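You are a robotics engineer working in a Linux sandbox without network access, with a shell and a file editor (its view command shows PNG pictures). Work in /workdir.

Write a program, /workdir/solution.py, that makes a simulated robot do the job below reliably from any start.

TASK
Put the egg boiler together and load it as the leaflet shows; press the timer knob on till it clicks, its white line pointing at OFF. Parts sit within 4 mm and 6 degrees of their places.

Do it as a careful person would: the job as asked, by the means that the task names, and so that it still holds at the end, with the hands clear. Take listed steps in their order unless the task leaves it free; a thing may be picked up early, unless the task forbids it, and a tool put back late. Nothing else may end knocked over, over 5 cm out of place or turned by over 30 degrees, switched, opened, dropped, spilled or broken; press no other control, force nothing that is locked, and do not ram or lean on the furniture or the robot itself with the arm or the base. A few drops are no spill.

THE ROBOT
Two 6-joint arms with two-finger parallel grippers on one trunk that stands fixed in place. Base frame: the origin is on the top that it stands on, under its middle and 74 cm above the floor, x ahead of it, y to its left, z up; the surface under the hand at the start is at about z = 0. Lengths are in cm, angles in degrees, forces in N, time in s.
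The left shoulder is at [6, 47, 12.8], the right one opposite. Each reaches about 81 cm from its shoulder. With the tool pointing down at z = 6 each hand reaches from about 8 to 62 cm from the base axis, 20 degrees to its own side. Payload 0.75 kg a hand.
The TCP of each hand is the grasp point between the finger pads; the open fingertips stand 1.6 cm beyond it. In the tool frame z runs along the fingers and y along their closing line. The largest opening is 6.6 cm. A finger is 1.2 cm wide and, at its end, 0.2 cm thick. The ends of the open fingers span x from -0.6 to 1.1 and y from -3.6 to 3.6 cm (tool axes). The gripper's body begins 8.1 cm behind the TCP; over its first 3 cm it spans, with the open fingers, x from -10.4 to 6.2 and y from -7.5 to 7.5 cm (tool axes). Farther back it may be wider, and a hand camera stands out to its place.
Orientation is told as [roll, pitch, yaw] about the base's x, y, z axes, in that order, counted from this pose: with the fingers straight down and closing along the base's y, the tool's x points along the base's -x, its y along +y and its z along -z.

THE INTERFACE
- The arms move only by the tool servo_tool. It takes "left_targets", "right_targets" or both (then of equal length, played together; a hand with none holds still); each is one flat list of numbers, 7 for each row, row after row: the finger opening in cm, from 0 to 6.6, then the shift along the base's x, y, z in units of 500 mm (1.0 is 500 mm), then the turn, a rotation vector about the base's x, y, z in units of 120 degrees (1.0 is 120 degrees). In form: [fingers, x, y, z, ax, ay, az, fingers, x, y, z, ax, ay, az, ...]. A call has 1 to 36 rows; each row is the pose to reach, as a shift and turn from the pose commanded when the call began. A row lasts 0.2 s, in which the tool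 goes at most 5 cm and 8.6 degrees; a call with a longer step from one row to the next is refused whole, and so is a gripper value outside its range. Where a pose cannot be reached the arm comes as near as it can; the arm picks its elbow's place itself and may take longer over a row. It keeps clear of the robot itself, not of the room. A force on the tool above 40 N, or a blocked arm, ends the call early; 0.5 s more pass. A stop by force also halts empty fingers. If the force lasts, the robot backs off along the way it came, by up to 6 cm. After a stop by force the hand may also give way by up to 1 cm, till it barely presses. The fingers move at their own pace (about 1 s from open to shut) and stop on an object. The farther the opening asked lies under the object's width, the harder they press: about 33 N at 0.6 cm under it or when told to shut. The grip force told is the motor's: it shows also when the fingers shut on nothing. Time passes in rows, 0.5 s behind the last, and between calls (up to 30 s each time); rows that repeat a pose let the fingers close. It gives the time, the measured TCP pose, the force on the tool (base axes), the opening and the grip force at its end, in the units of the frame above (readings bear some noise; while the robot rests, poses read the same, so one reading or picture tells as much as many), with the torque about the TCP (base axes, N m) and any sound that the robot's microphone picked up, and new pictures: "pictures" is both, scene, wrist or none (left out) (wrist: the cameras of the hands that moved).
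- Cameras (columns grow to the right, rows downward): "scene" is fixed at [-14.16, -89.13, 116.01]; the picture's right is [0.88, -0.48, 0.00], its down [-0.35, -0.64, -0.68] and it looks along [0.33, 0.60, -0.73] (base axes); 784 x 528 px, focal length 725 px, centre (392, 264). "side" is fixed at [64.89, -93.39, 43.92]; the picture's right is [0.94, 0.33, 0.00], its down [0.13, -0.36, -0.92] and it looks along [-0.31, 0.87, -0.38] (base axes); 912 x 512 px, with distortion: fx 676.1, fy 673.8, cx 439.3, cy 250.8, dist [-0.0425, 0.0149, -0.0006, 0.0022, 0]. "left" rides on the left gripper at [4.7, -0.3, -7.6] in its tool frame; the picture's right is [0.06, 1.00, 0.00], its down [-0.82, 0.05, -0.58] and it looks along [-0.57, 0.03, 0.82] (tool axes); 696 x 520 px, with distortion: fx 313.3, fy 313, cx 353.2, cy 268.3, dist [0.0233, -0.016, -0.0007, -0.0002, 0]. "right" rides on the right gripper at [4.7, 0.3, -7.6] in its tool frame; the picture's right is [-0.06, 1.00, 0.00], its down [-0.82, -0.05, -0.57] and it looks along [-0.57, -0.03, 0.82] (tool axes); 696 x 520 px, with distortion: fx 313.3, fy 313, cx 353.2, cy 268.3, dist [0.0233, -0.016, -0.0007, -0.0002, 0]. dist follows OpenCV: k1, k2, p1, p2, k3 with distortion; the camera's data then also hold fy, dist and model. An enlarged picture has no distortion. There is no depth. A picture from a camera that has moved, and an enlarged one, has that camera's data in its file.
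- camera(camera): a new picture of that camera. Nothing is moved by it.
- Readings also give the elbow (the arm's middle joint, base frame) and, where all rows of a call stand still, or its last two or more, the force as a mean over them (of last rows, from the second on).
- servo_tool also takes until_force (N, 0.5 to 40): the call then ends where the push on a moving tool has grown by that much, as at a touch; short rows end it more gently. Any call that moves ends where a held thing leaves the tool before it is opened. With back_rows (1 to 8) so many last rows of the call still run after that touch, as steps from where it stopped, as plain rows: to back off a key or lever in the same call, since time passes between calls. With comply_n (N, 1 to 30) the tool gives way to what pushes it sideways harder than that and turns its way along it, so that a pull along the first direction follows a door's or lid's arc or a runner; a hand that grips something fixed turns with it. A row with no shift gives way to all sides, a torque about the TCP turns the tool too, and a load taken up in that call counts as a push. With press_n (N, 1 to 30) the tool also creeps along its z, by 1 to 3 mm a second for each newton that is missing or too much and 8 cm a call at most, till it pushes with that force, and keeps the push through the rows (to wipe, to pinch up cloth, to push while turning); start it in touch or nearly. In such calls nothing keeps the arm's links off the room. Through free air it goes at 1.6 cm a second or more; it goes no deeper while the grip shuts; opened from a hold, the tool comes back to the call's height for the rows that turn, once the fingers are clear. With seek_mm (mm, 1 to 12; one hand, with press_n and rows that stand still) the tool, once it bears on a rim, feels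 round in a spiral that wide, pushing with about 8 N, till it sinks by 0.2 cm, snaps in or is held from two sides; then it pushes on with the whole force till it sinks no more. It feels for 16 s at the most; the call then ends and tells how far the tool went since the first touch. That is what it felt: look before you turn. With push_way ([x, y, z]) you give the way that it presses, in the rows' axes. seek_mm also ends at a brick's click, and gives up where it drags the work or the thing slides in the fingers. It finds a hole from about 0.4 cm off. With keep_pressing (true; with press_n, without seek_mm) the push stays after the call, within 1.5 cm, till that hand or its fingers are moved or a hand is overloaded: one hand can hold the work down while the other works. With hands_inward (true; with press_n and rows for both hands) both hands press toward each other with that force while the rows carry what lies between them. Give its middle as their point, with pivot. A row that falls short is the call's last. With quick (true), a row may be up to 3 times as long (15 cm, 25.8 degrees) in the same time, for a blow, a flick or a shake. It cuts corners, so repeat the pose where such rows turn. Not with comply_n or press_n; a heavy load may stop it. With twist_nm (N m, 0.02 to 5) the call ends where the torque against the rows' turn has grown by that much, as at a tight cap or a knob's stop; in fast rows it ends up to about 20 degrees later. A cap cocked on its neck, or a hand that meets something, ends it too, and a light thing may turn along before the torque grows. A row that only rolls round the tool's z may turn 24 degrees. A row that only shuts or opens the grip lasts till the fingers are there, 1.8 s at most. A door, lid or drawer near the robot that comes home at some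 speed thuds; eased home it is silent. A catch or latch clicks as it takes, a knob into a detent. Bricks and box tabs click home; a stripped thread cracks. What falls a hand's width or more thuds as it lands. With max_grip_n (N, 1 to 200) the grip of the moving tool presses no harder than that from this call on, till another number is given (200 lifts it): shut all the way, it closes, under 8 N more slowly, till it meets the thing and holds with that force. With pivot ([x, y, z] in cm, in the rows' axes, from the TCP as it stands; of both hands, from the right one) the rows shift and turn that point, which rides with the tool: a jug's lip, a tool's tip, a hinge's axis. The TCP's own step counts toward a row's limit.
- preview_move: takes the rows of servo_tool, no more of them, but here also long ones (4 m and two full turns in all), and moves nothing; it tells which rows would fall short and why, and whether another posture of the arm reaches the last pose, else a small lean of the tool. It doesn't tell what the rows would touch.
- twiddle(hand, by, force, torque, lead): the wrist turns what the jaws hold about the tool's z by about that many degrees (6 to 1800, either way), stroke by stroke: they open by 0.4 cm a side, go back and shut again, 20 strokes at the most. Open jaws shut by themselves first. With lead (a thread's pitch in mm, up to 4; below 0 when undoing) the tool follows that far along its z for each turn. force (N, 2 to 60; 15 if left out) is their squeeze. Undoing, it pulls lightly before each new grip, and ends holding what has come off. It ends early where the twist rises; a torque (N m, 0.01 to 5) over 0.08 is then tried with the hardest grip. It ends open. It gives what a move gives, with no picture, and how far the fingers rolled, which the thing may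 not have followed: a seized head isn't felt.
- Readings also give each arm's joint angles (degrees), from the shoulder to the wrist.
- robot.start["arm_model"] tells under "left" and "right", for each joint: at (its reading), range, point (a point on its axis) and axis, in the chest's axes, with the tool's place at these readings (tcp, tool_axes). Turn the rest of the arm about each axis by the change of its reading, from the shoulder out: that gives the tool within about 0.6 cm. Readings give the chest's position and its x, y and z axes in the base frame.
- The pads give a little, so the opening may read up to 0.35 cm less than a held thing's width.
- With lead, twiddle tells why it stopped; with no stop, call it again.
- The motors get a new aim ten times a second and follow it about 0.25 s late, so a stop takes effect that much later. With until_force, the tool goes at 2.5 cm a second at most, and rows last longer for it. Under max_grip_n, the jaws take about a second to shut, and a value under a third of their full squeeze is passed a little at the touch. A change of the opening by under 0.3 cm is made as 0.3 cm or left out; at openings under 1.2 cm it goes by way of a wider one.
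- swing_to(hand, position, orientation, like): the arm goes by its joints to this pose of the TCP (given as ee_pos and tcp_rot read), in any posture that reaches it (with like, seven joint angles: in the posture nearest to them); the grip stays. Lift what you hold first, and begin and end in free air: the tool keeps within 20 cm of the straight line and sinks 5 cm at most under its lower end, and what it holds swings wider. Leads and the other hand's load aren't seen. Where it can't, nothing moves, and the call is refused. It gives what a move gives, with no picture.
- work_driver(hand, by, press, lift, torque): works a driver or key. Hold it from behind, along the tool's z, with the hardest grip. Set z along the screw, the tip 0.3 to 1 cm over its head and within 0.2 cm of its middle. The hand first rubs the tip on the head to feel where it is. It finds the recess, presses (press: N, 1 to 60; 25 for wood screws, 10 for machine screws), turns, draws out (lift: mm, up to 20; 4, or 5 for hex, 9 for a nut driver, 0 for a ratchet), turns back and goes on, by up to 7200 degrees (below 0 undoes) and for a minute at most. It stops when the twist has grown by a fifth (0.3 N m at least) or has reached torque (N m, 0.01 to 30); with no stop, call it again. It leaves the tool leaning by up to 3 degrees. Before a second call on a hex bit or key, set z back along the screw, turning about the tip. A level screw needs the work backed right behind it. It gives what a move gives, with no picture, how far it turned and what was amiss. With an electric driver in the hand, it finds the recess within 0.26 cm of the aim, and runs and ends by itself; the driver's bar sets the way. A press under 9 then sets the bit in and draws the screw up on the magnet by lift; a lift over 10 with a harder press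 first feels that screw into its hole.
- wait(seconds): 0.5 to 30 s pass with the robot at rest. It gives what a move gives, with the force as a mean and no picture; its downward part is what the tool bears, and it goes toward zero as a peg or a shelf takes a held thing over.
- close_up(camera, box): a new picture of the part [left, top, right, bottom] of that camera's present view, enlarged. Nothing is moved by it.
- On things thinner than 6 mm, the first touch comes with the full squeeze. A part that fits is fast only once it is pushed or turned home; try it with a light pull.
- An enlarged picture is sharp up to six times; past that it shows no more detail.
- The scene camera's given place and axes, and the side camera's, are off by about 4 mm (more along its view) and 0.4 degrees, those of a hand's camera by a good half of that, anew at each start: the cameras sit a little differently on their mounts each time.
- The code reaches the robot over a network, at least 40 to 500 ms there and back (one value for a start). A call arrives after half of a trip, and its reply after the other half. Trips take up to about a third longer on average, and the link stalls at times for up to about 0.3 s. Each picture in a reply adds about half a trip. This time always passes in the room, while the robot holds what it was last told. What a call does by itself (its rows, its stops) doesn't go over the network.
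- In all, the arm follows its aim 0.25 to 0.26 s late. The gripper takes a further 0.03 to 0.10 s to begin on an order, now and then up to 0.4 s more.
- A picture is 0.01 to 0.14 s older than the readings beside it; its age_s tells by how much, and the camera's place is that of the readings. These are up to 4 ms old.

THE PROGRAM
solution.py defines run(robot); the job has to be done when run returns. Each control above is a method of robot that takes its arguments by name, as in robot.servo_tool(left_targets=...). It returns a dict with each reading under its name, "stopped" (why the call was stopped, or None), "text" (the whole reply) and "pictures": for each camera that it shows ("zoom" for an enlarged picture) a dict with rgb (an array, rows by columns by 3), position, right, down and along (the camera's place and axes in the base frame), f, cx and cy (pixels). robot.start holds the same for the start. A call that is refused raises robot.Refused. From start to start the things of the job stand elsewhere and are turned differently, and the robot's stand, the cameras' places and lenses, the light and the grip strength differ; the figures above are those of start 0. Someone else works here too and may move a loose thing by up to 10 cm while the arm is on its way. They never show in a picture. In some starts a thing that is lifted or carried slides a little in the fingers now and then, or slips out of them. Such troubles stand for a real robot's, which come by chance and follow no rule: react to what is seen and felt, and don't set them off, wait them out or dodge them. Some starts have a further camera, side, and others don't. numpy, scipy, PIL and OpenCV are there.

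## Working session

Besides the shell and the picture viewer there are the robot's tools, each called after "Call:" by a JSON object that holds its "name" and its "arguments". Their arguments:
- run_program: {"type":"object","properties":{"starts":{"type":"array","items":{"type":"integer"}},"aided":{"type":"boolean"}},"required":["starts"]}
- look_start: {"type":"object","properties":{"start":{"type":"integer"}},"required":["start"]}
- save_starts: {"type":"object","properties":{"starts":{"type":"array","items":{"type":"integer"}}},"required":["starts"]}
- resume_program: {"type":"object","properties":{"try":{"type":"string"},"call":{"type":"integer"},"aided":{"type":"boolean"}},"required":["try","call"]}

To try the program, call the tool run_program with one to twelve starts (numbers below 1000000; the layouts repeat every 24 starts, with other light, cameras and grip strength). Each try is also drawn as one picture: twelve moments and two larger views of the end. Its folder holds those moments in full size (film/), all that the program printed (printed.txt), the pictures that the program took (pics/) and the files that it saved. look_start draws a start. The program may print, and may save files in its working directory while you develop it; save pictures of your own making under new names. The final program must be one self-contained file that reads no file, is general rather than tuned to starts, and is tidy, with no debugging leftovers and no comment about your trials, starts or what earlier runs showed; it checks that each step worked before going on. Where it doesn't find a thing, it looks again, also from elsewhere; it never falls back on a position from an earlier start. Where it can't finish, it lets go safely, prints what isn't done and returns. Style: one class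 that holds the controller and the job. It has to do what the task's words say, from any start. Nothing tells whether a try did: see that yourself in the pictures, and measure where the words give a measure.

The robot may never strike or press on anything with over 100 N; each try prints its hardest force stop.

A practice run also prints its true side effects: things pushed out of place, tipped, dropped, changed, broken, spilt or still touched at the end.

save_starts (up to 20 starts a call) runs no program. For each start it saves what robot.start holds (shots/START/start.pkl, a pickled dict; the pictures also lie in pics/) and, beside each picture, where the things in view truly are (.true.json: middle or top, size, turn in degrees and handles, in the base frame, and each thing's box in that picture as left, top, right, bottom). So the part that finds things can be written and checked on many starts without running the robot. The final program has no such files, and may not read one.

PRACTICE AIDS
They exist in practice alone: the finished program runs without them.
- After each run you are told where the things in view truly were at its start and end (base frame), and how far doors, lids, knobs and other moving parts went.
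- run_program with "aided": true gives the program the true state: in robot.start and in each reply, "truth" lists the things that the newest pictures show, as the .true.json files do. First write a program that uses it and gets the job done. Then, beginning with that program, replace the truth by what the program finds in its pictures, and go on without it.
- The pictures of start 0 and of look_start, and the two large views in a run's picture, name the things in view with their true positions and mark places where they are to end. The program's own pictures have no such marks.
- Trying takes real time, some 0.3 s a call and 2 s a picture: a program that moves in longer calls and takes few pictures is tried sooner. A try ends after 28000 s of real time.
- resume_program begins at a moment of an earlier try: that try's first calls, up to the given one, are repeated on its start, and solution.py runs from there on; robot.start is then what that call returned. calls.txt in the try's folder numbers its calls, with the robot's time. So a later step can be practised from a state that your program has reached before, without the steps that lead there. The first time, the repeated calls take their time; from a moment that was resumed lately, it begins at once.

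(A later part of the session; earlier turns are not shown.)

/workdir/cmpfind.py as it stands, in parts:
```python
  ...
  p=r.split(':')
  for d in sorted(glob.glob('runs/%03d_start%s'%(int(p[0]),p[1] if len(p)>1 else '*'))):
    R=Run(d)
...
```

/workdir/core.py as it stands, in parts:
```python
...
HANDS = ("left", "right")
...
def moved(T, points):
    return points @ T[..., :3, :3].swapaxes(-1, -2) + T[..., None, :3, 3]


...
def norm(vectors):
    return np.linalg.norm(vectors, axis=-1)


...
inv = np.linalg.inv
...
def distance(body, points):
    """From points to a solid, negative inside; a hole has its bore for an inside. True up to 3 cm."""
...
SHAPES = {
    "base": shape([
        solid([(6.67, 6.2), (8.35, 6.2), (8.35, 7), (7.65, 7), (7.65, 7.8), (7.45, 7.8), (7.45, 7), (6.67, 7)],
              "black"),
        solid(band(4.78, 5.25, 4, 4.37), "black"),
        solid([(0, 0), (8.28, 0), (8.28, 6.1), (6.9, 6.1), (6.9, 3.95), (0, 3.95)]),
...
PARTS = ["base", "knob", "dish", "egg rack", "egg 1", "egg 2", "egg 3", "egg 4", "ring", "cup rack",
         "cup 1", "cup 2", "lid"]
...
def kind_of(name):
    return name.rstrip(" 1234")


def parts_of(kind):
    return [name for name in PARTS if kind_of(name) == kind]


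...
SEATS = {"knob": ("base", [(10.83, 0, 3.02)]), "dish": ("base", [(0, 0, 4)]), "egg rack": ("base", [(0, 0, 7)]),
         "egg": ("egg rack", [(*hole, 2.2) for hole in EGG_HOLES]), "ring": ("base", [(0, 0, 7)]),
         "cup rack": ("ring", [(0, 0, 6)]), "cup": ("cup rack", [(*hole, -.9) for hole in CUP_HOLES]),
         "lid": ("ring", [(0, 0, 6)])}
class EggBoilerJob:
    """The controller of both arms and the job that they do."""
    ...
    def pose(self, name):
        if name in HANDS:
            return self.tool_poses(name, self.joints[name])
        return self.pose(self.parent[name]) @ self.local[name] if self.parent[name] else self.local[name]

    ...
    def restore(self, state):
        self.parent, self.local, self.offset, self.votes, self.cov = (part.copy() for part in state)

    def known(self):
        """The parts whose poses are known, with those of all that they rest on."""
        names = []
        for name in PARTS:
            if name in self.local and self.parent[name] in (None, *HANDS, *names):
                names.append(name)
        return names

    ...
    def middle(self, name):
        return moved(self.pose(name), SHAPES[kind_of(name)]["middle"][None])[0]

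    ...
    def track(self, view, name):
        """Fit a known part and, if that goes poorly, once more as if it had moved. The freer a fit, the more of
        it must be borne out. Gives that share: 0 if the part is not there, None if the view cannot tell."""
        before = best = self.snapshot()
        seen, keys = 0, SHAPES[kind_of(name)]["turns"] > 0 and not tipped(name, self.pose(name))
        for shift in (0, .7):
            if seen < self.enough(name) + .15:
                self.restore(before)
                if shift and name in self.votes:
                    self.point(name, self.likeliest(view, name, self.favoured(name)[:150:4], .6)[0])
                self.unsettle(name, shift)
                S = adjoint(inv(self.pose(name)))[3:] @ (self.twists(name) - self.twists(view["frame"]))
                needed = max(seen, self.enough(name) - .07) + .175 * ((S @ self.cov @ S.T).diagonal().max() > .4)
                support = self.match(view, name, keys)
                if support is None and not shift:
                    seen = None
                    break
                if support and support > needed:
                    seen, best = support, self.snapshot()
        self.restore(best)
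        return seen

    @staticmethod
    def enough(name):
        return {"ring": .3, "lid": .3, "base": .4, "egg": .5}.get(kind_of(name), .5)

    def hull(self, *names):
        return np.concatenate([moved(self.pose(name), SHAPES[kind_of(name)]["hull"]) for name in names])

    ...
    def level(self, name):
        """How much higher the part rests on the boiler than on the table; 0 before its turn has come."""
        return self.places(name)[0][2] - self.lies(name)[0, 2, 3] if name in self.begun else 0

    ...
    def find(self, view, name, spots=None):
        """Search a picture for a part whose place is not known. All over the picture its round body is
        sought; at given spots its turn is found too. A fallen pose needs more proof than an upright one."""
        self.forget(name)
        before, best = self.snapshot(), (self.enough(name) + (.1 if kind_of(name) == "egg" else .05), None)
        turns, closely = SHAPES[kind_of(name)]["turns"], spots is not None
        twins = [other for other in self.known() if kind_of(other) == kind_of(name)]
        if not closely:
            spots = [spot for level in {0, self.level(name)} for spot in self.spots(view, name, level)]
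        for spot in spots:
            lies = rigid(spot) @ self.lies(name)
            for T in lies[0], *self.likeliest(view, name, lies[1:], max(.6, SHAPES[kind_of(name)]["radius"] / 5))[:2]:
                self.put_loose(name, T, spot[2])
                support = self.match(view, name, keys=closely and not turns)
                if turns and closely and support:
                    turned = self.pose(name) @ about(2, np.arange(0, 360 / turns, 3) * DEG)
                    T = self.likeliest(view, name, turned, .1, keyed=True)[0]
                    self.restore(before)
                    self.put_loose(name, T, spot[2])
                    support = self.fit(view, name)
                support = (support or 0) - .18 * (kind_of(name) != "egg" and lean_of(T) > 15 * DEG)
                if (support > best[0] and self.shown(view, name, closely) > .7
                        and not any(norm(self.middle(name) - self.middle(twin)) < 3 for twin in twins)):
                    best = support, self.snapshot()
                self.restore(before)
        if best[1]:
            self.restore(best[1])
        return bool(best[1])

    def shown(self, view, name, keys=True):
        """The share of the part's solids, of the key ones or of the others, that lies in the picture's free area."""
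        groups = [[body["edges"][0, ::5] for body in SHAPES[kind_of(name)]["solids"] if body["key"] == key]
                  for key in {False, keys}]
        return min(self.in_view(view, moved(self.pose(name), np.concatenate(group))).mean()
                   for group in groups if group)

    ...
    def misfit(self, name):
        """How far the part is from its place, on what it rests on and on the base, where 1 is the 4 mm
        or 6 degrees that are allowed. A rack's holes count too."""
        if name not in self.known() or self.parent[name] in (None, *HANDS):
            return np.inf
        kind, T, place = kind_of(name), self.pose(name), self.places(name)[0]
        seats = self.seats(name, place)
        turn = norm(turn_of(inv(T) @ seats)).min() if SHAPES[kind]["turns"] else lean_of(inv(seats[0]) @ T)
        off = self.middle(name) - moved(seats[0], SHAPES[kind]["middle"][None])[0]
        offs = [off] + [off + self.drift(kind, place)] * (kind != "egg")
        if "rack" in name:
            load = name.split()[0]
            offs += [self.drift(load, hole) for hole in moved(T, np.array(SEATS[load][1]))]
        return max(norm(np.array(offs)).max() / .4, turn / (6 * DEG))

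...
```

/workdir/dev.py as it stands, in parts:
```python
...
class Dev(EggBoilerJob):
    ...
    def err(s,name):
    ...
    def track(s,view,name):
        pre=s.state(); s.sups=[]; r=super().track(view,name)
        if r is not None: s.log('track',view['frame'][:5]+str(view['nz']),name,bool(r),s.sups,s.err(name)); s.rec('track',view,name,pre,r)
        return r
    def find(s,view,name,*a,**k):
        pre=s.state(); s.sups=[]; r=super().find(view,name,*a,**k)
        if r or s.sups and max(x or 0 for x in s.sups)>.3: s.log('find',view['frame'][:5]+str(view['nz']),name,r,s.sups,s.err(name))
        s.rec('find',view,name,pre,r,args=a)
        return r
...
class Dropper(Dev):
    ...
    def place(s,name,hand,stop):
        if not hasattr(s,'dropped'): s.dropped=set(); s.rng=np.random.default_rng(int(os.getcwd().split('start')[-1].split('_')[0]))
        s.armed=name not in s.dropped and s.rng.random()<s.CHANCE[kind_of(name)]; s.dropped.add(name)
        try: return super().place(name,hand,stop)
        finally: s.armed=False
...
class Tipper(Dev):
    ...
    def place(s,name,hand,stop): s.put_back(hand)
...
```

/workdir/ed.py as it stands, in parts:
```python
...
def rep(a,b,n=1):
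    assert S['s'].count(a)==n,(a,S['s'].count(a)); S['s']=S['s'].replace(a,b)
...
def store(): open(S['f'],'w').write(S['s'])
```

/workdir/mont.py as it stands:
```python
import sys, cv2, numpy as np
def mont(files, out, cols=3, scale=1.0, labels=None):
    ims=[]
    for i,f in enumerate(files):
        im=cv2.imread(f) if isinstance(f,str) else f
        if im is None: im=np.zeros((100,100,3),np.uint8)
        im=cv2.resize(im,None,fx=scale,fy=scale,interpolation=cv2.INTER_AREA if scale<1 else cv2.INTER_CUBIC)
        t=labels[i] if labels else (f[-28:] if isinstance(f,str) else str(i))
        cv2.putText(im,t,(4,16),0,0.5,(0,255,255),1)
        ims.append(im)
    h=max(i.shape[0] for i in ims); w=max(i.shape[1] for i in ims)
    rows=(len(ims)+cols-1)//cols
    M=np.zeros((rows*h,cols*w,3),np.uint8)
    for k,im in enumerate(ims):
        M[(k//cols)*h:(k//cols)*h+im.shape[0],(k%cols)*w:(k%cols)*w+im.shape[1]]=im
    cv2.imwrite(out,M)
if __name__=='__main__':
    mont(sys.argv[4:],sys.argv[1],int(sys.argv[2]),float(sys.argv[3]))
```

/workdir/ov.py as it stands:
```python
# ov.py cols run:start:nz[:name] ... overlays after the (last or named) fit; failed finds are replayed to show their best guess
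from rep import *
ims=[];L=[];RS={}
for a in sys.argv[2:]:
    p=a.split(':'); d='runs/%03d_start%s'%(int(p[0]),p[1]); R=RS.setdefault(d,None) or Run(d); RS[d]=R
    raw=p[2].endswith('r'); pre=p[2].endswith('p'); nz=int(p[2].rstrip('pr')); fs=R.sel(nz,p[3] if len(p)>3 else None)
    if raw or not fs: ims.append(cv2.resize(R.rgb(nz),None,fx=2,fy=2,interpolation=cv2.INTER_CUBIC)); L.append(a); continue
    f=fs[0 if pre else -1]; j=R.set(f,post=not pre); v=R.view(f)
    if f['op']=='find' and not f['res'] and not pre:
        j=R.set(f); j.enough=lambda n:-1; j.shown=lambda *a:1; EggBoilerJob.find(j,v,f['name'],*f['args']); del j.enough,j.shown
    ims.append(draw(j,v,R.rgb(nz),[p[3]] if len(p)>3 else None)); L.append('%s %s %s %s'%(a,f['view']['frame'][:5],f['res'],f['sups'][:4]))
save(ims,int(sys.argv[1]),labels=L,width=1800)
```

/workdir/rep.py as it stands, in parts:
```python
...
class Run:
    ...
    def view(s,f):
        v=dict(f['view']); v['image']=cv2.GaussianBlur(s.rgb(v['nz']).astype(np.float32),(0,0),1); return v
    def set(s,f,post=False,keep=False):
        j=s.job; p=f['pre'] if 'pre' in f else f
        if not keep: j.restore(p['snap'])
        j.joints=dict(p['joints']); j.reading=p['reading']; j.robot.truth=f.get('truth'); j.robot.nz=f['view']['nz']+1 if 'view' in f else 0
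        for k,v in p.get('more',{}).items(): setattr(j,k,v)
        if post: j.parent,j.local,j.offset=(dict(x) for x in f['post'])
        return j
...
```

```bash
cd /workdir && python ov.py 2 36:97:211r 36:97:212 36:97:216 36:97:210 && grep -c "INSTALL cup rack" runs/*/printed.txt | grep -v ":[01]$"; grep -c "INSTALL egg rack" runs/*/printed.txt | grep -v ":[01]$"; cat rep.py | head -60
```

```text
runs/031_start110/printed.txt:2
runs/036_start97/printed.txt:2
runs/026_start56/printed.txt:2
runs/031_start108/printed.txt:2
runs/033_start129/printed.txt:2
runs/036_start116/printed.txt:2
"""offline replay / overlay helpers"""
import sys, glob, pickle, json, os
sys.path.insert(0,'/workdir')
from core import *
import dev, core
from PIL import Image
from mont import mont
class Fake:
    class Refused(Exception): pass
    def __init__(s,start): s.start=start; s.calls=[]; s.nz=0; s.truth=start.get('truth')
def rundir(r):
    return r if os.path.isdir(str(r)) else glob.glob('/workdir/runs/%03d_*'%int(r))[0]
class Run:
    def __init__(s,r,cls=None):
        s.dir=rundir(r); s.d=pickle.load(open(s.dir+'/rec.pkl','rb')); s.fits=s.d['fits']; s.calls=s.d['calls']
        s.zooms=sorted(glob.glob(s.dir+'/pics/*zoom.png'),key=lambda p:int(os.path.basename(p).split('_')[0]))
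        s.job=(cls or dev.Dev)(Fake(s.d['start'])); s.job.keep=False
    def rgb(s,nz): return np.array(Image.open(s.zooms[nz]).convert('RGB'))
    def view(s,f):
        v=dict(f['view']); v['image']=cv2.GaussianBlur(s.rgb(v['nz']).astype(np.float32),(0,0),1); return v
    def set(s,f,post=False,keep=False):
        j=s.job; p=f['pre'] if 'pre' in f else f
        if not keep: j.restore(p['snap'])
        j.joints=dict(p['joints']); j.reading=p['reading']; j.robot.truth=f.get('truth'); j.robot.nz=f['view']['nz']+1 if 'view' in f else 0
        for k,v in p.get('more',{}).items(): setattr(j,k,v)
        if post: j.parent,j.local,j.offset=(dict(x) for x in f['post'])
        return j
    def sel(s,nz=None,name=None,op=None):
        return [f for f in s.fits if (nz is None or f['view']['nz']==nz) and (name is None or f['name']==name) and (op is None or f['op']==op)]
def draw(job,view,rgb,names=None,k=2,edges=None,grip=False):
    im=cv2.resize(rgb,None,fx=k,fy=k,interpolation=cv2.INTER_CUBIC)
    def dots(px,c):
        for p in px: cv2.circle(im,tuple(((p+.5)*k*16-8).astype(int)),14,c,-1,cv2.LINE_AA,4)
    for n in (job.known() if names is None else names):
        if n not in job.local: continue
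        e=job.outline(view,n,job.pose(n))
        if e.shape[1]: dots(job.project(view,moved(job.pose(n),e[0]))[0],(0,255,255) if n!='base' else (255,0,255))
    for pts in edges or []: dots(job.project(view,pts)[0],(255,255,0))
    if grip:
        h=view['frame'].split()[0]
        for b in gripper_blocks(job.reading[h+'_gripper_width'])[:4]:
            px=job.project(view,moved(job.pose(h),b))[0]; H=px[ConvexHull(px).vertices]
            cv2.polylines(im,[((H+.5)*k).astype(np.int32)],True,(255,128,0),1)
    return im
def save(ims,cols=2,out='/workdir/view/a.png',labels=None,width=1600):
    h=max(i.shape[0] for i in ims); w=max(i.shape[1] for i in ims); rows=-(-len(ims)//cols)
    M=np.zeros((rows*h,cols*w,3),np.uint8)
    for i,im in enumerate(ims):
        M[i//cols*h:i//cols*h+im.shape[0],i%cols*w:i%cols*w+im.shape[1]]=im
    s=min(1,width/M.shape[1]); M=cv2.resize(M,None,fx=s,fy=s,interpolation=cv2.INTER_AREA)
    for i,l in enumerate(labels or []): cv2.putText(M,str(l),(int(i%cols*w*s)+4,int(i//cols*h*s)+16),0,.55,(255,255,0),1,cv2.LINE_AA)
    Image.fromarray(M).save(out)
if __name__=='__main__':
    # rep.py RUN cols nz nz ... : overlays of the state after the last fit on each zoom
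    R=Run(sys.argv[1]); ims=[]; L=[]
    for nz in sys.argv[3:]:
        pre=nz.endswith('p'); nz=int(nz.rstrip('p')); fs=R.sel(nz)
        if not fs: ims.append(cv2.resize(R.rgb(nz),None,fx=2,fy=2)); L.append('z%d'%nz); continue
        f=fs[0 if pre else -1]; j=R.set(f,post=not pre); ims.append(draw(j,R.view(f),R.rgb(nz))); L.append('z%d %s %s'%(nz,f['view']['frame'][:5],[(g['name'],g['res']) for g in fs][:4]))
    save(ims,int(sys.argv[2]),labels=L)
```

View /workdir/view/a.png

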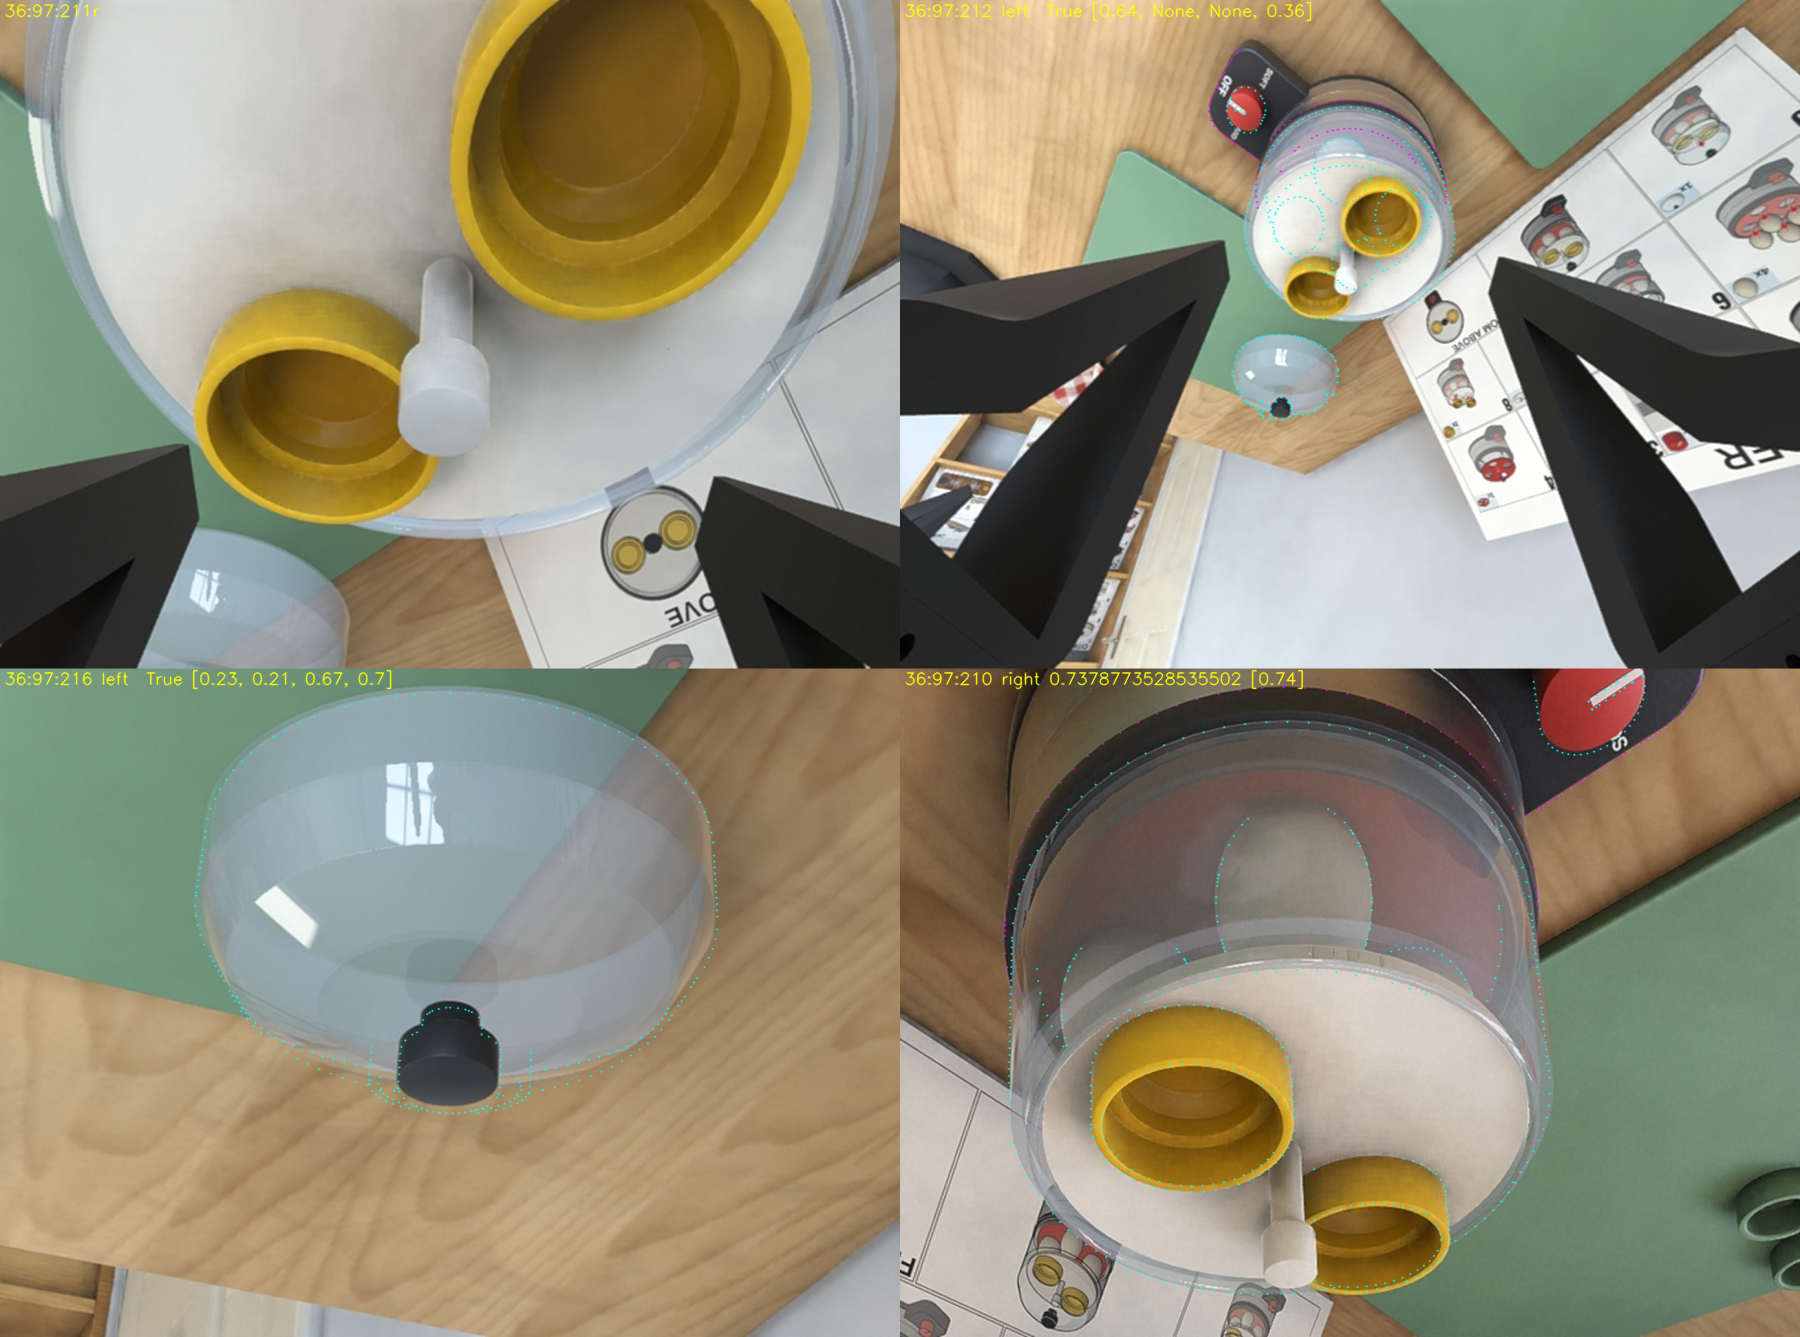

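```bash
cd /workdir && grep -hE "DROP cup rack" runs/0*/printed.txt | cut -c1-170 | head -40; echo; grep -E "LOCATE cup rack" runs/0*/printed.txt | cut -d: -f1 | uniq -c; ls runs | cut -c1-3 | uniq | tr '\n' ' '
```

```text
[358 z144] DROP cup rack row 14/15 from [38.89  1.35 18.23] landed ([37.7, -2.6, 16.1], 'tilt', 0) base [38.85  1.42]
[389 z160] DROP cup rack row 9/19 from [ 31.84 -11.3   19.07] landed ([29.0, -15.6, 3.1], 'tilt', 0) base [40.13 -1.97]
[404 z165] DROP cup rack row 4/14 from [ 30.6  -18.24  18.57] landed ([29.7, -19.3, 3.1], 'tilt', 0) base [37.93  0.32]
[330 z135] DROP cup rack row 14/15 from [38.75  1.02 18.4 ] landed ([37.5, -3.1, 16.1], 'tilt', 0) base [38.78  1.37]
[494 z190] DROP cup rack row 10/14 from [32.84 -3.57 19.26] landed ([32.5, -12.2, 8.3], 'tilt', 69) base [32.87 -0.08]
[355 z141] DROP cup rack row 9/19 from [ 31.99 -11.21  19.1 ] landed ([28.9, -15.9, 3.1], 'tilt', 0) base [40.03 -2.  ]
[378 z156] DROP cup rack row 4/14 from [ 30.2  -18.13  18.6 ] landed ([29.3, -19.4, 3.1], 'tilt', 0) base [37.97  0.35]

      7 runs/014_start12/printed.txt
      1 runs/018_start17/printed.txt
      3 runs/018_start7/printed.txt
      1 runs/023_start29/printed.txt
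      4 runs/031_start110/printed.txt
      1 runs/031_start114/printed.txt
      1 runs/031_start115/printed.txt
      1 runs/036_start110/printed.txt
      3 runs/036_start113/printed.txt
      1 runs/036_start114/printed.txt
      1 runs/036_start115/printed.txt
      4 runs/036_start97/printed.txt
003 004 005 006 007 008 009 010 011 012 013 014 015 016 017 018 019 020 021 022 023 024 025 026 027 028 029 030 031 032 033 034 035 036 
```

```bash
cd /workdir && cat > t10.py <<'E'
# t10.py name run:start ... : can the seated part be found anew in the review pictures after its placing?
from rep import *
import time
from multiprocessing import Pool
name=sys.argv[1]; which=int(sys.argv[2])
def one(a):
    r,st=a.split(':'); R=Run('runs/%03d_start%s'%(int(r),st)); out=[]
    if which==0:
        fs=[f for f in R.fits if f['op']=='track' and f['name']==name and f['pre']['snap'][0].get(name)==SEATS[kind_of(name)][0] and f['res']][:2]
    else:
        load=name.split()[0]
        fs=[f for f in R.fits if f['op']=='track' and kind_of(f['name'])==load and sum(f['pre']['snap'][0].get(n)==name for n in parts_of(load))==which and not any(p in HANDS for n,p in f['pre']['snap'][0].items() if n in PARTS)]
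        fs=list({f['view']['nz']:f for f in fs}.values())[:2]
    for f in fs:
        j=R.set(f); j.sups=[]; v=R.view(f); T=j.pose(name)
        res=EggBoilerJob.find(j,v,name); o='%s z%d %s %s %s'%(a,v['nz'],res,j.sups[:9],j.err(name))
        j=R.set(f); j.sups=[]; res=EggBoilerJob.find(j,v,name,[np.r_[T[:2,3],j.level(name)]]); out.append(o+'\n      close %s %s %s'%(res,j.sups,j.err(name)))
    return '\n'.join(out)
for o in Pool(6).imap(one,sys.argv[3:]): print(o,flush=True)
E
nproc; timeout 550 python t10.py "cup rack" 0 36:97 36:110 36:114 36:115 36:119 33:129 | cut -c1-200
```

```text
2
36:97 z154 False [0.22, 0.35, 0.02, 0.06, 0.31, 0.28, 0.32, 0.35, 0.37] 
      close False [None, 0.12, 0.13, 0.12, 0.17] 
36:97 z155 False [0.34, 0.39, 0.38, 0.35, 0.41, 0.42, 0.41, 0.49, 0.49] 
      close True [None, 0.44, 0.37, 0.48, 0.58] err [-0.1   0.14  0.72] tilt 1.9/0 yaw 0.1
36:110 z138 True [0.29, 0.23, 0.17, 0.1, 0.14, 0.23, 0.0, 0.0, 0.1] err [0.49 0.23 0.14] tilt 0.1/0 yaw 1.6
      close True [0.7, 0.7, 0.25, 0.7, 0.18, 0.14] err [0.47 0.29 0.19] tilt 0.2/0 yaw -0.2
36:110 z139 True [0.44, 0.11, 0.1, 0.42, 0.13, 0.46, 0.32, 0.41, 0.35] err [0.5  0.16 0.02] tilt 0.3/0 yaw 0.2
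      close True [0.88, 0.89, 0.44, 0.24, 0.08, 0.1] err [0.5  0.15 0.06] tilt 0.3/0 yaw -0.2
36:114 z155 False [0.1, 0.37, 0.34, 0.08, 0.31, 0.36, 0.11, 0.23, 0.21] 
      close False [None, 0.13, 0.18, 0.14, 0.1] 
36:114 z156 False [0.35, 0.45, 0.52, 0.06, 0.35, 0.34, 0.09, 0.49, 0.46] 
      close False [None, 0.31, 0.38, 0.43, 0.41] 
36:115 z170 False [0.09, 0.37, 0.36, 0.22, 0.22, 0.23, 0.18, 0.08, 0.25] 
      close False [None, 0.16, 0.15, 0.17, 0.13] 
36:115 z171 False [0.33, 0.41, 0.52, 0.34, 0.35, 0.35, 0.34, 0.37, 0.33] 
      close False [None, 0.48, 0.38, 0.13, 0.35] 
36:119 z215 True [0.35, 0.4, 0.4, 0.08, 0.48, 0.08, 0.36, 0.43, 0.31] err [-1.73  3.49  2.18] tilt 4.4/0 yaw -1.9
      close False [None, 0.1, 0.45, 0.21, 0.22] 
36:119 z216 True [0.55, 0.45, 0.52, 0.21, 0.36, 0.42, 0.24, 0.41, 0.43] err [ 12.21   7.16 -11.98] tilt 26.5/0 yaw -1.0
      close False [None, 0.18, 0.27, 0.39, 0.39] 
33:129 z172 False [0.06, 0.43, 0.43, 0.08, 0.19, 0.19, 0.1, 0.37, 0.05] 
      close False [None, 0.15, 0.12, 0.21, 0.16] 
33:129 z173 False [0.37, 0.45, 0.41, 0.09, 0.32, 0.37, 0.1, 0.42, 0.36] 
      close False [None, 0.21, 0.38, 0.19, 0.2] 
```

```bash
cd /workdir && cat ed.py && cat > /tmp/e.py <<'E'
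import sys; sys.path.insert(0,'/workdir')
from ed import *
load()
rep('''                if turns and closely and support:
''','''                if turns and (closely and support or support is None and spot[2]):  # the ring may hide a rack's rim
''')
rep('''        self.restore(best)
        return seen

    @staticmethod
    def enough''','''        self.restore(best)
        if seen is None and "rack" in name:  # a full rack shows by what it bears
            shares = [self.track(view, load) for load in self.known() if self.parent[load] == name]
            return max((share for share in shares if share is not None), default=None)
        return seen

    @staticmethod
    def enough''')
rep('''        or 6 degrees that are allowed. A rack's holes count too."""''','''        or 6 degrees that are allowed. A rack's holes count too, until its load is in place."""''')
rep('''        if "rack" in name:
            load = name.split()[0]
            offs +=''','''        load = name.split()[0]
        if "rack" in name and max(map(self.misfit, parts_of(load))) > 1:
            offs +=''')
store()
E
python /tmp/e.py && timeout 550 python t10.py "cup rack" 0 36:97 36:114 36:115 36:119 33:129 | cut -c1-200
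```

```text
"""tiny edit helpers: from ed import *; load('core.py'); rep(a,b); swap(start,end,new); store()"""
S={}
def load(f): S['f']=f; S['s']=open(f).read()
def rep(a,b,n=1):
    assert S['s'].count(a)==n,(a,S['s'].count(a)); S['s']=S['s'].replace(a,b)
def swap(start,end,new):
    s=S['s']; assert s.count(start)==1,(start,s.count(start)); i=s.index(start); k=s.index(end,i); S['s']=s[:i]+new+s[k:]
def store(): open(S['f'],'w').write(S['s'])Traceback (most recent call last):
  File "/tmp/e.py", line 3, in <module>
    load()
    ~~~~^^
TypeError: load() missing 1 required positional argument: 'f'
```

```bash
cd /workdir && sed -i "s/^load()/load('core.py')/" /tmp/e.py && python /tmp/e.py && timeout 550 python t10.py "cup rack" 0 36:97 36:114 36:115 36:119 33:129 | cut -c1-200
```

```text
36:97 z154 True [0.22, 0.35, 0.02, 0.06, 0.31, 0.28, 0.32, 0.35, 0.37] err [0.1  0.46 0.08] tilt 0.5/0 yaw -0.1
      close True [None, 0.79, 0.12, 0.13, 0.12, 0.17] err [0.11 0.44 0.06] tilt 0.6/0 yaw -0.1
36:97 z155 True [0.34, 0.39, 0.38, 0.35, 0.41, 0.42, 0.41, 0.49, 0.49] err [0.08 0.3  0.2 ] tilt 0.4/0 yaw 0.0
      close True [None, 0.86, 0.44, 0.37, 0.48, 0.58] err [0.08 0.3  0.2 ] tilt 0.4/0 yaw 0.0
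36:114 z155 True [0.1, 0.37, 0.34, 0.08, 0.31, 0.36, 0.11, 0.23, 0.21] err [-0.11 -0.46  0.11] tilt 0.3/0 yaw -0.6
      close True [None, 0.72, 0.13, 0.18, 0.14, 0.1] err [-0.12 -0.45  0.11] tilt 0.3/0 yaw -0.7
36:114 z156 True [0.35, 0.45, 0.52, 0.06, 0.35, 0.34, 0.09, 0.49, 0.46] err [-0.1  -0.62  0.24] tilt 0.3/0 yaw -0.5
      close True [None, 0.88, 0.31, 0.38, 0.43, 0.41] err [-0.1  -0.62  0.24] tilt 0.3/0 yaw -0.5
36:115 z170 True [0.09, 0.37, 0.36, 0.22, 0.22, 0.23, 0.18, 0.08, 0.25] err [ 0.11 -0.    0.03] tilt 0.3/0 yaw 0.2
      close True [None, 0.76, 0.16, 0.15, 0.17, 0.13] err [ 0.13 -0.02  0.01] tilt 0.4/0 yaw 0.1
36:115 z171 True [0.33, 0.41, 0.52, 0.34, 0.35, 0.35, 0.34, 0.37, 0.33] err [ 0.11 -0.12  0.12] tilt 0.4/0 yaw 0.3
      close True [None, 0.81, 0.48, 0.38, 0.13, 0.35] err [ 0.11 -0.12  0.12] tilt 0.4/0 yaw 0.4
36:119 z215 True [0.35, 0.4, 0.4, 0.08, 0.48, 0.08, 0.36, 0.43, 0.31] err [0.24 0.58 0.2 ] tilt 0.3/0 yaw 1.1
      close True [None, 0.76, 0.1, 0.45, 0.21, 0.22] err [0.24 0.59 0.22] tilt 0.3/0 yaw 1.1
36:119 z216 True [0.55, 0.45, 0.52, 0.21, 0.36, 0.42, 0.24, 0.41, 0.43] err [0.33 0.51 0.21] tilt 0.2/0 yaw 1.2
      close True [None, 0.84, 0.18, 0.27, 0.39, 0.39] err [0.33 0.51 0.21] tilt 0.2/0 yaw 1.2
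33:129 z172 True [0.06, 0.43, 0.43, 0.08, 0.19, 0.19, 0.1, 0.37, 0.05] err [ 0.39 -0.04  0.06] tilt 0.3/0 yaw -0.4
      close True [None, 0.74, 0.15, 0.12, 0.21, 0.16] err [ 0.39 -0.04  0.06] tilt 0.2/0 yaw -0.3
33:129 z173 True [0.37, 0.45, 0.41, 0.09, 0.32, 0.37, 0.1, 0.42, 0.36] err [ 0.41 -0.22  0.09] tilt 0.3/0 yaw -0.3
      close True [None, 0.88, 0.21, 0.38, 0.19, 0.2] err [ 0.41 -0.22  0.09] tilt 0.3/0 yaw -0.3
```

```bash
cd /workdir && sed -i 's/Pool(6)/Pool(2)/; s/j.sups\[:9\]/sorted([x or 0 for x in j.sups])[-3:]/' t10.py && for n in knob dish "egg rack" ring lid; do echo "== $n"; timeout 200 python t10.py "$n" 0 36:110 36:114 36:115 36:119 | paste - - | sed 's/  */ /g' | cut -c1-190; done
```

```text
== knob
36:110 z50 True [0.89, 0.9, 0.9] err [ 2.02 -3.23 -2.42] tilt 3.3/0 yaw -178.1	 close True [0.88, 0.89, 0.85, 0.77, 0.84, 0.82] err [0.45 0.14 0.06] tilt 1.8/0 yaw 0.1
36:110 z51 True [0.85, 0.87, 0.9] err [ 0.44 0.26 -0.13] tilt 1.4/0 yaw -178.9	 close True [0.89, 0.88, 0.82, 0.79, 0.86, 0.26] err [ 0.46 0.29 -0.17] tilt 1.0/0 yaw -0.5
36:114 z43 True [0.87, 0.88, 0.89] err [ 0.08 -0.66 -0.13] tilt 0.7/0 yaw 176.1	 close True [0.89, 0.89, 0.85, 0.76, 0.81, 0.34] err [ 0.02 -0.55 -0.04] tilt 1.3/0 yaw 0.9
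36:114 z44 True [0.8, 0.87, 0.91] err [ 0.04 -0.43 -0.19] tilt 1.7/0 yaw 179.7	 close True [0.9, 0.91, 0.8, 0.83, 0.89, 0.33] err [ 0.05 -0.41 -0.22] tilt 0.8/0 yaw -0.6
36:115 z41 True [0.89, 0.9, 0.91] err [ 1.46 -3.44 -2.37] tilt 1.7/0 yaw -175.2	 close True [0.89, 0.88, 0.82, 0.69, 0.76, 0.77] err [-0. -0.17 0.06] tilt 2.0/0 yaw 0.1
36:115 z42 True [0.73, 0.82, 0.84] err [ 0.07 -0.05 -0.01] tilt 2.9/0 yaw -175.8	 close True [0.83, 0.87, 0.8, 0.72, 0.81, 0.22] err [ 0.09 0.01 -0.1 ] tilt 0.4/0 yaw -0.2
36:119 z41 True [0.75, 0.81, 0.83] err [0.12 0.23 0.07] tilt 4.2/0 yaw -42.4	 close True [0.84, 0.83, 0.01, 0.42, 0.0] err [ 0.14 0.32 -0.06] tilt 3.0/0 yaw 1.2
36:119 z42 True [0.46, 0.77, 0.83] err [0.2 0.46 0.09] tilt 1.9/0 yaw -38.1	 close True [0.81, 0.86, 0.04, 0.03, 0.14, 0.33] err [0.24 0.49 0.03] tilt 2.8/0 yaw 0.9
== dish
36:110 z65 True [0.83, 0.83, 0.83] err [0.47 0.2 0.12] tilt 0.1/0	 close True [0.83, 0.36, 0.36] err [0.47 0.2 0.12] tilt 0.1/0
36:110 z66 True [0.43, 0.46, 0.81] err [ 0.5 -0.03 0.16] tilt 1.0/0	 close True [0.81, 0.42, 0.43] err [ 0.5 -0.03 0.16] tilt 1.0/0
36:114 z67 True [0.85, 0.85, 0.85] err [-0.05 -0.41 0.14] tilt 0.2/0	 close True [0.85, 0.37, 0.32] err [-0.05 -0.4 0.14] tilt 0.2/0
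36:114 z68 True [0.45, 0.83, 0.83] err [-0.01 -0.66 0.16] tilt 0.8/0	 close True [0.83, 0.42, 0.42] err [-0.01 -0.66 0.16] tilt 0.8/0
36:115 z52 True [0.83, 0.84, 0.84] err [ 0.03 -0.03 0.16] tilt 0.1/0	 close True [0.84, 0.36, 0.36] err [ 0.03 -0.03 0.16] tilt 0.1/0
36:115 z53 True [0.43, 0.82, 0.82] err [ 0.09 -0.31 0.18] tilt 1.0/0	 close True [0.81, 0.4, 0.7] err [ 0.09 -0.31 0.18] tilt 1.0/0
36:119 z103 True [0.86, 0.86, 0.86] err [0.15 0.67 0.07] tilt 0.2/0	 close True [0.86, 0.31, 0.37] err [0.15 0.67 0.07] tilt 0.2/0
36:119 z104 True [0.41, 0.43, 0.82] err [0.2 0.47 0.2 ] tilt 1.0/0	 close True [0.82, 0.4, 0.42] err [0.2 0.47 0.2 ] tilt 1.0/0
== egg rack
36:110 z76 False [0.25, 0.3, 0.53] 	 close True [0.5, 0.69, 0.33, 0.69, 0.05, 0.18] err [0.49 0.17 0.12] tilt 0.2/0 yaw 0.0
36:110 z77 True [0.57, 0.59, 0.73] err [ 3.94 8.95 -6.02] tilt 2.4/0 yaw 1.9	 close True [0.53, 0.78, 0.48, 0.78, 0.73, 0.78] err [ 0.49 -0.01 0.1 ] tilt 0.2/0 yaw -0.1
36:114 z78 False [0.32, 0.46, 0.53] 	 close True [0.47, 0.75, 0.32, 0.75, 0.43, 0.75] err [ 0.02 -0.43 0.15] tilt 0.7/0 yaw -0.5
36:114 z79 False [0.29, 0.5, 0.61] 	 close True [0.49, 0.73, 0.4, 0.73, 0.7, 0.73] err [ 0.03 -0.61 0.16] tilt 0.4/0 yaw -0.9
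36:115 z63 False [0.28, 0.43, 0.55] 	 close True [0.54, 0.74, 0.02, 0.12, 0.36, 0.74] err [ 0.07 -0.07 0.12] tilt 0.4/0 yaw -0.3
36:115 z64 True [0.54, 0.73, 0.81] err [-0.14 -0.57 0.34] tilt 3.3/0 yaw -4.5	 close True [0.47, 0.76, 0.49, 0.76, 0.62, 0.76] err [ 0.06 -0.24 0.08] tilt 0.3/0 yaw -0.4
36:119 z119 True [0.32, 0.47, 0.83] err [0.31 0.74 0.03] tilt 0.4/0 yaw 0.1	 close True [0.83, 0.81, 0.25, 0.78, 0.16, 0.18] err [0.28 0.78 0.09] tilt 0.4/0 yaw 0.5
36:119 z120 True [0.37, 0.5, 0.7] err [0.37 0.68 0.06] tilt 0.1/0 yaw 1.3	 close True [0.34, 0.76, 0.62, 0.76, 0.62, 0.78] err [0.28 0.56 0.16] tilt 0.2/0 yaw 0.6
== ring
36:110 z131 True [0.31, 0.34, 0.83] err [ 0.52 0.18 -0.04] tilt 0.2/0	 close True [0.83, 0.1, 0.08] err [ 0.52 0.18 -0.04] tilt 0.2/0
36:110 z132 True [0.38, 0.39, 0.66] err [0.49 0.11 0.08] tilt 0.1/0	 close True [0.66, 0.19, 0.17] err [0.48 0.1 0.08] tilt 0.1/0
36:114 z137 True [0.13, 0.19, 0.73] err [ 0.03 -0.56 0.01] tilt 0.6/0	 close True [0.73, 0.12, 0.2] err [ 0.03 -0.56 0.01] tilt 0.6/0
36:114 z138 True [0.29, 0.32, 0.58] err [ 0.02 -0.6 0.05] tilt 0.2/0	 close True [0.58, 0.16, 0.17] err [ 0.02 -0.6 0.05] tilt 0.2/0
36:115 z152 True [0.29, 0.33, 0.78] err [ 0.14 0.01 -0.09] tilt 0.3/0	 close True [0.78, 0.11, 0.2] err [ 0.14 0.01 -0.09] tilt 0.3/0
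36:115 z153 True [0.24, 0.27, 0.51] err [ 0.12 -0.01 0.01] tilt 0.2/0	 close True [0.5, 0.2, 0.12] err [ 0.12 -0.01 0.01] tilt 0.2/0
36:119 z200 True [0.21, 0.23, 0.84] err [ 0.25 0.68 -0.13] tilt 0.2/0	 close True [0.84, 0.22, 0.09] err [ 0.25 0.68 -0.13] tilt 0.2/0
36:119 z201 True [0.32, 0.35, 0.61] err [0.23 0.67 0.09] tilt 0.3/0	 close True [0.62, 0.17, 0.17] err [0.23 0.67 0.09] tilt 0.3/0
== lid
36:110 z196 True [0.5, 0.61, 0.62] err [0.4 0.3 0.23] tilt 0.4/0	 close True [0.61, 0.26, 0.15] err [0.4 0.3 0.23] tilt 0.4/0
36:110 z197 True [0.47, 0.57, 0.75] err [0.43 0.09 0.17] tilt 0.4/0	 close True [0.75, 0.25, 0.15] err [0.43 0.09 0.17] tilt 0.4/0
36:114 z246 True [0.28, 0.65, 0.66] err [-0.09 -0.53 0.22] tilt 0.5/0	 close True [0.66, 0.26, 0.21] err [-0.09 -0.53 0.22] tilt 0.5/0
36:114 z247 True [0.37, 0.41, 0.7] err [-0.02 -0.7 0.14] tilt 0.7/0	 close True [0.7, 0.29, 0.17] err [-0.02 -0.7 0.14] tilt 0.7/0
36:115 z217 True [0.28, 0.63, 0.64] err [0.1 0.13 0.21] tilt 0.3/0	 close True [0.63, 0.22, 0.19] err [0.1 0.13 0.21] tilt 0.3/0
36:115 z218 True [0.26, 0.65, 0.7] err [ 0.17 -0.1 0.12] tilt 0.6/0	 close True [0.7, 0.44, 0.14] err [ 0.17 -0.1 0.12] tilt 0.6/0
36:119 z279 True [0.28, 0.66, 0.66] err [0.19 0.83 0.21] tilt 0.5/0	 close True [0.66, 0.31, 0.17] err [0.19 0.83 0.21] tilt 0.5/0
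36:119 z280 True [0.29, 0.43, 0.8] err [0.25 0.66 0.17] tilt 0.7/0	 close True [0.8, 0.07, 0.18] err [0.25 0.66 0.17] tilt 0.7/0
```

```bash
cd /workdir && cat > /tmp/e.py <<'E'
import sys; sys.path.insert(0,'/workdir')
from ed import *
load('core.py')
rep('''                if turns and (closely and support or support is None and spot[2]):  # the ring may hide a rack's rim
''','''                if turns and closely and support or "rack" in name and spot[2]:  # a seated rack's rim is hidden
''')
rep('''        twins = [other for other in self.known() if kind_of(other) == kind_of(name)]
''','')
rep('''                if (support > best[0] and self.shown(view, name, closely) > .7
                        and not any(norm(self.middle(name) - self.middle(twin)) < 3 for twin in twins)):
''','''                if support > best[0] and self.shown(view, name, closely) > .7 and not self.clashes(name):
''')
rep('''    def shown(self, view, name, keys=True):''','''    def clashes(self, name):
        """Whether the part would be where another of its kind is or, if it has been handled, inside the base."""
        twins = [other for other in self.known() if kind_of(other) == kind_of(name) and other != name]
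        clash = any(norm(self.middle(name) - self.middle(twin)) < 3 for twin in twins)
        if name in self.begun and "base" in self.local and not self.parent[name]:
            points = moved(inv(self.pose("base")), np.r_[self.hull(name), self.middle(name)[None]])
            clash |= any(distance(body, points).min() < -.6 for body in SHAPES["base"]["solids"])
        return clash

    def shown(self, view, name, keys=True):''')
store()
E
python /tmp/e.py && for n in knob "egg rack"; do echo "== $n"; timeout 280 python t10.py "$n" 0 36:110 36:114 36:115 36:119 | paste - - | sed 's/  */ /g' | cut -c1-100; done
```

```text
== knob
36:110 z50 True [0.89, 0.9, 0.9] err [ 0.51 0.03 -0.04] tilt 1.0/0 yaw -178.7	 close True [0.88, 0.8
36:110 z51 True [0.85, 0.87, 0.9] err [ 0.44 0.26 -0.13] tilt 1.4/0 yaw -178.9	 close True [0.89, 0.
36:114 z43 True [0.87, 0.88, 0.89] err [ 0.08 -0.66 -0.13] tilt 0.7/0 yaw 176.1	 close True [0.89, 0
36:114 z44 True [0.8, 0.87, 0.91] err [ 0.04 -0.43 -0.19] tilt 1.7/0 yaw 179.7	 close True [0.9, 0.9
36:115 z41 True [0.89, 0.9, 0.91] err [ 0.06 -0.29 -0.04] tilt 1.0/0 yaw -171.3	 close True [0.89, 0
36:115 z42 True [0.73, 0.82, 0.84] err [ 0.07 -0.05 -0.01] tilt 2.9/0 yaw -175.8	 close True [0.83, 
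36:119 z41 True [0.75, 0.81, 0.83] err [0.12 0.23 0.07] tilt 4.2/0 yaw -42.4	 close True [0.84, 0.83
36:119 z42 True [0.46, 0.77, 0.83] err [0.2 0.46 0.09] tilt 1.9/0 yaw -38.1	 close True [0.81, 0.86,
== egg rack
36:110 z76 True [0.69, 0.69, 0.69] err [0.49 0.17 0.12] tilt 0.2/0 yaw 0.0	 close True [0.5, 0.69, 0
36:110 z77 True [0.78, 0.78, 0.79] err [ 0.49 -0.01 0.1 ] tilt 0.2/0 yaw -0.1	 close True [0.53, 0.7
36:114 z78 True [0.53, 0.75, 0.75] err [ 0.01 -0.42 0.17] tilt 0.7/0 yaw -0.5	 close True [0.47, 0.7
36:114 z79 True [0.73, 0.73, 0.73] err [ 0.04 -0.6 0.16] tilt 0.4/0 yaw -0.9	 close True [0.49, 0.73
36:115 z63 True [0.74, 0.74, 0.74] err [ 0.07 -0.07 0.12] tilt 0.4/0 yaw -0.3	 close True [0.54, 0.7
36:115 z64 True [0.76, 0.78, 0.81] err [ 0.07 -0.23 0.07] tilt 0.3/0 yaw -0.4	 close True [0.47, 0.7
36:119 z119 True [0.81, 0.82, 0.83] err [0.28 0.78 0.1 ] tilt 0.4/0 yaw 0.5	 close True [0.83, 0.81,
36:119 z120 True [0.7, 0.77, 0.77] err [0.28 0.55 0.16] tilt 0.2/0 yaw 0.6	 close True [0.34, 0.76, 
```

```bash
cd /workdir && (echo "== egg rack 4"; timeout 250 python t10.py "egg rack" 4 36:110 36:114 36:115 36:119; echo "== cup rack 1"; timeout 150 python t10.py "cup rack" 1 36:110 36:114;  echo "== cup rack 2"; timeout 150 python t10.py "cup rack" 2 36:110 36:114 ) | sed 's/  */ /g' | cut -c1-130
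```

```text
== egg rack 4
36:110 z120 True [0.6, 0.62, 0.66] err [0.45 0.31 0.2 ] tilt 1.7/0 yaw -2.5
 close True [0.6, 0.6, 0.04, 0.26, 0.11, 0.19] err [0.45 0.31 0.21] tilt 1.8/0 yaw -6.6
36:110 z121 True [0.61, 0.62, 0.66] err [0.37 0.02 0.22] tilt 2.2/0 yaw -0.0
 close True [0.68, 0.61, 0.34, 0.54, 0.47, 0.65] err [0.43 0.1 0.13] tilt 0.2/0 yaw -0.3
36:114 z126 False [0.35, 0.38, 0.48] 
 close False [0.59, 0.43, 0.08, 0.04, 0.6, 0.46] 
36:114 z127 True [0.5, 0.57, 0.79] err [-0.09 -0.64 0.16] tilt 2.7/0 yaw -1.0
 close True [0.75, 0.57, 0.48, 0.69, 0.45, 0.67] err [-0.05 -0.57 0.08] tilt 0.5/0 yaw -1.0
36:115 z130 False [0.49, 0.52, 0.58] 
 close False [0.44, 0.18, 0.24, 0.23, 0.51, 0.55] 
36:115 z131 True [0.48, 0.54, 0.64] err [0.11 0.07 0.04] tilt 2.7/0 yaw -1.9
 close True [0.59, 0.62, 0.13, 0.2, 0.2, 0.77] err [ 0.04 -0.04 0.09] tilt 0.3/0 yaw -0.5
36:119 z180 False [0.5, 0.51, 0.52] 
 close True [0.24, 0.19, 0.47, 0.59, 0.21, 0.28] err [-0.15 1.23 1.13] tilt 2.1/0 yaw -4.6
36:119 z181 True [0.4, 0.57, 0.69] err [0.13 0.56 0.16] tilt 3.1/0 yaw 1.7
 close False [0.1, 0.46, 0.15, 0.37, 0.4, 0.51] 
== cup rack 1
36:110 z167 False [0.41, 0.43, 0.47] 
 close True [None, 0.93, 0.1, 0.41, 0.15, 0.38] err [0.32 0.23 0.07] tilt 0.2/0 yaw -1.9
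36:110 z168 False [0.33, 0.34, 0.35] 
 close False [None, 0.3, 0.27, 0.23, 0.21, 0.26] 
36:114 z217 True [0.48, 0.52, 0.57] err [-1.11 -0.25 1.22] tilt 6.0/0 yaw -9.6
 close True [None, 0.94, 0.26, 0.31, 0.22, 0.44] err [-0.11 -0.61 0.08] tilt 0.3/0 yaw -2.8
36:114 z218 False [0.38, 0.38, 0.42] 
 close False [None, 0.21, 0.21, 0.2, 0.16, 0.21] 
== cup rack 2
36:110 z174 True [0.56, 0.59, 0.63] err [ 1.34 -1.25 0.25] tilt 7.4/0 yaw 1.7
 close True [None, 0.84, 0.21, 0.6, 0.55, 0.33] err [ 0.37 0.37 -0.1 ] tilt 0.7/0 yaw -2.1
36:110 z175 True [0.4, 0.45, 0.82] err [0.24 0.04 0.23] tilt 2.3/0 yaw -2.9
 close False [None, None, 0.19, 0.16, 0.22, 0.42] 
36:114 z235 False [0.52, 0.54, 0.56] 
 close False [None, None, 0.32, 0.21, 0.32, 0.37] 
36:114 z236 False [0.33, 0.38, 0.39] 
 close False [None, None, 0.17, 0.17, 0.05, 0.18] 
```

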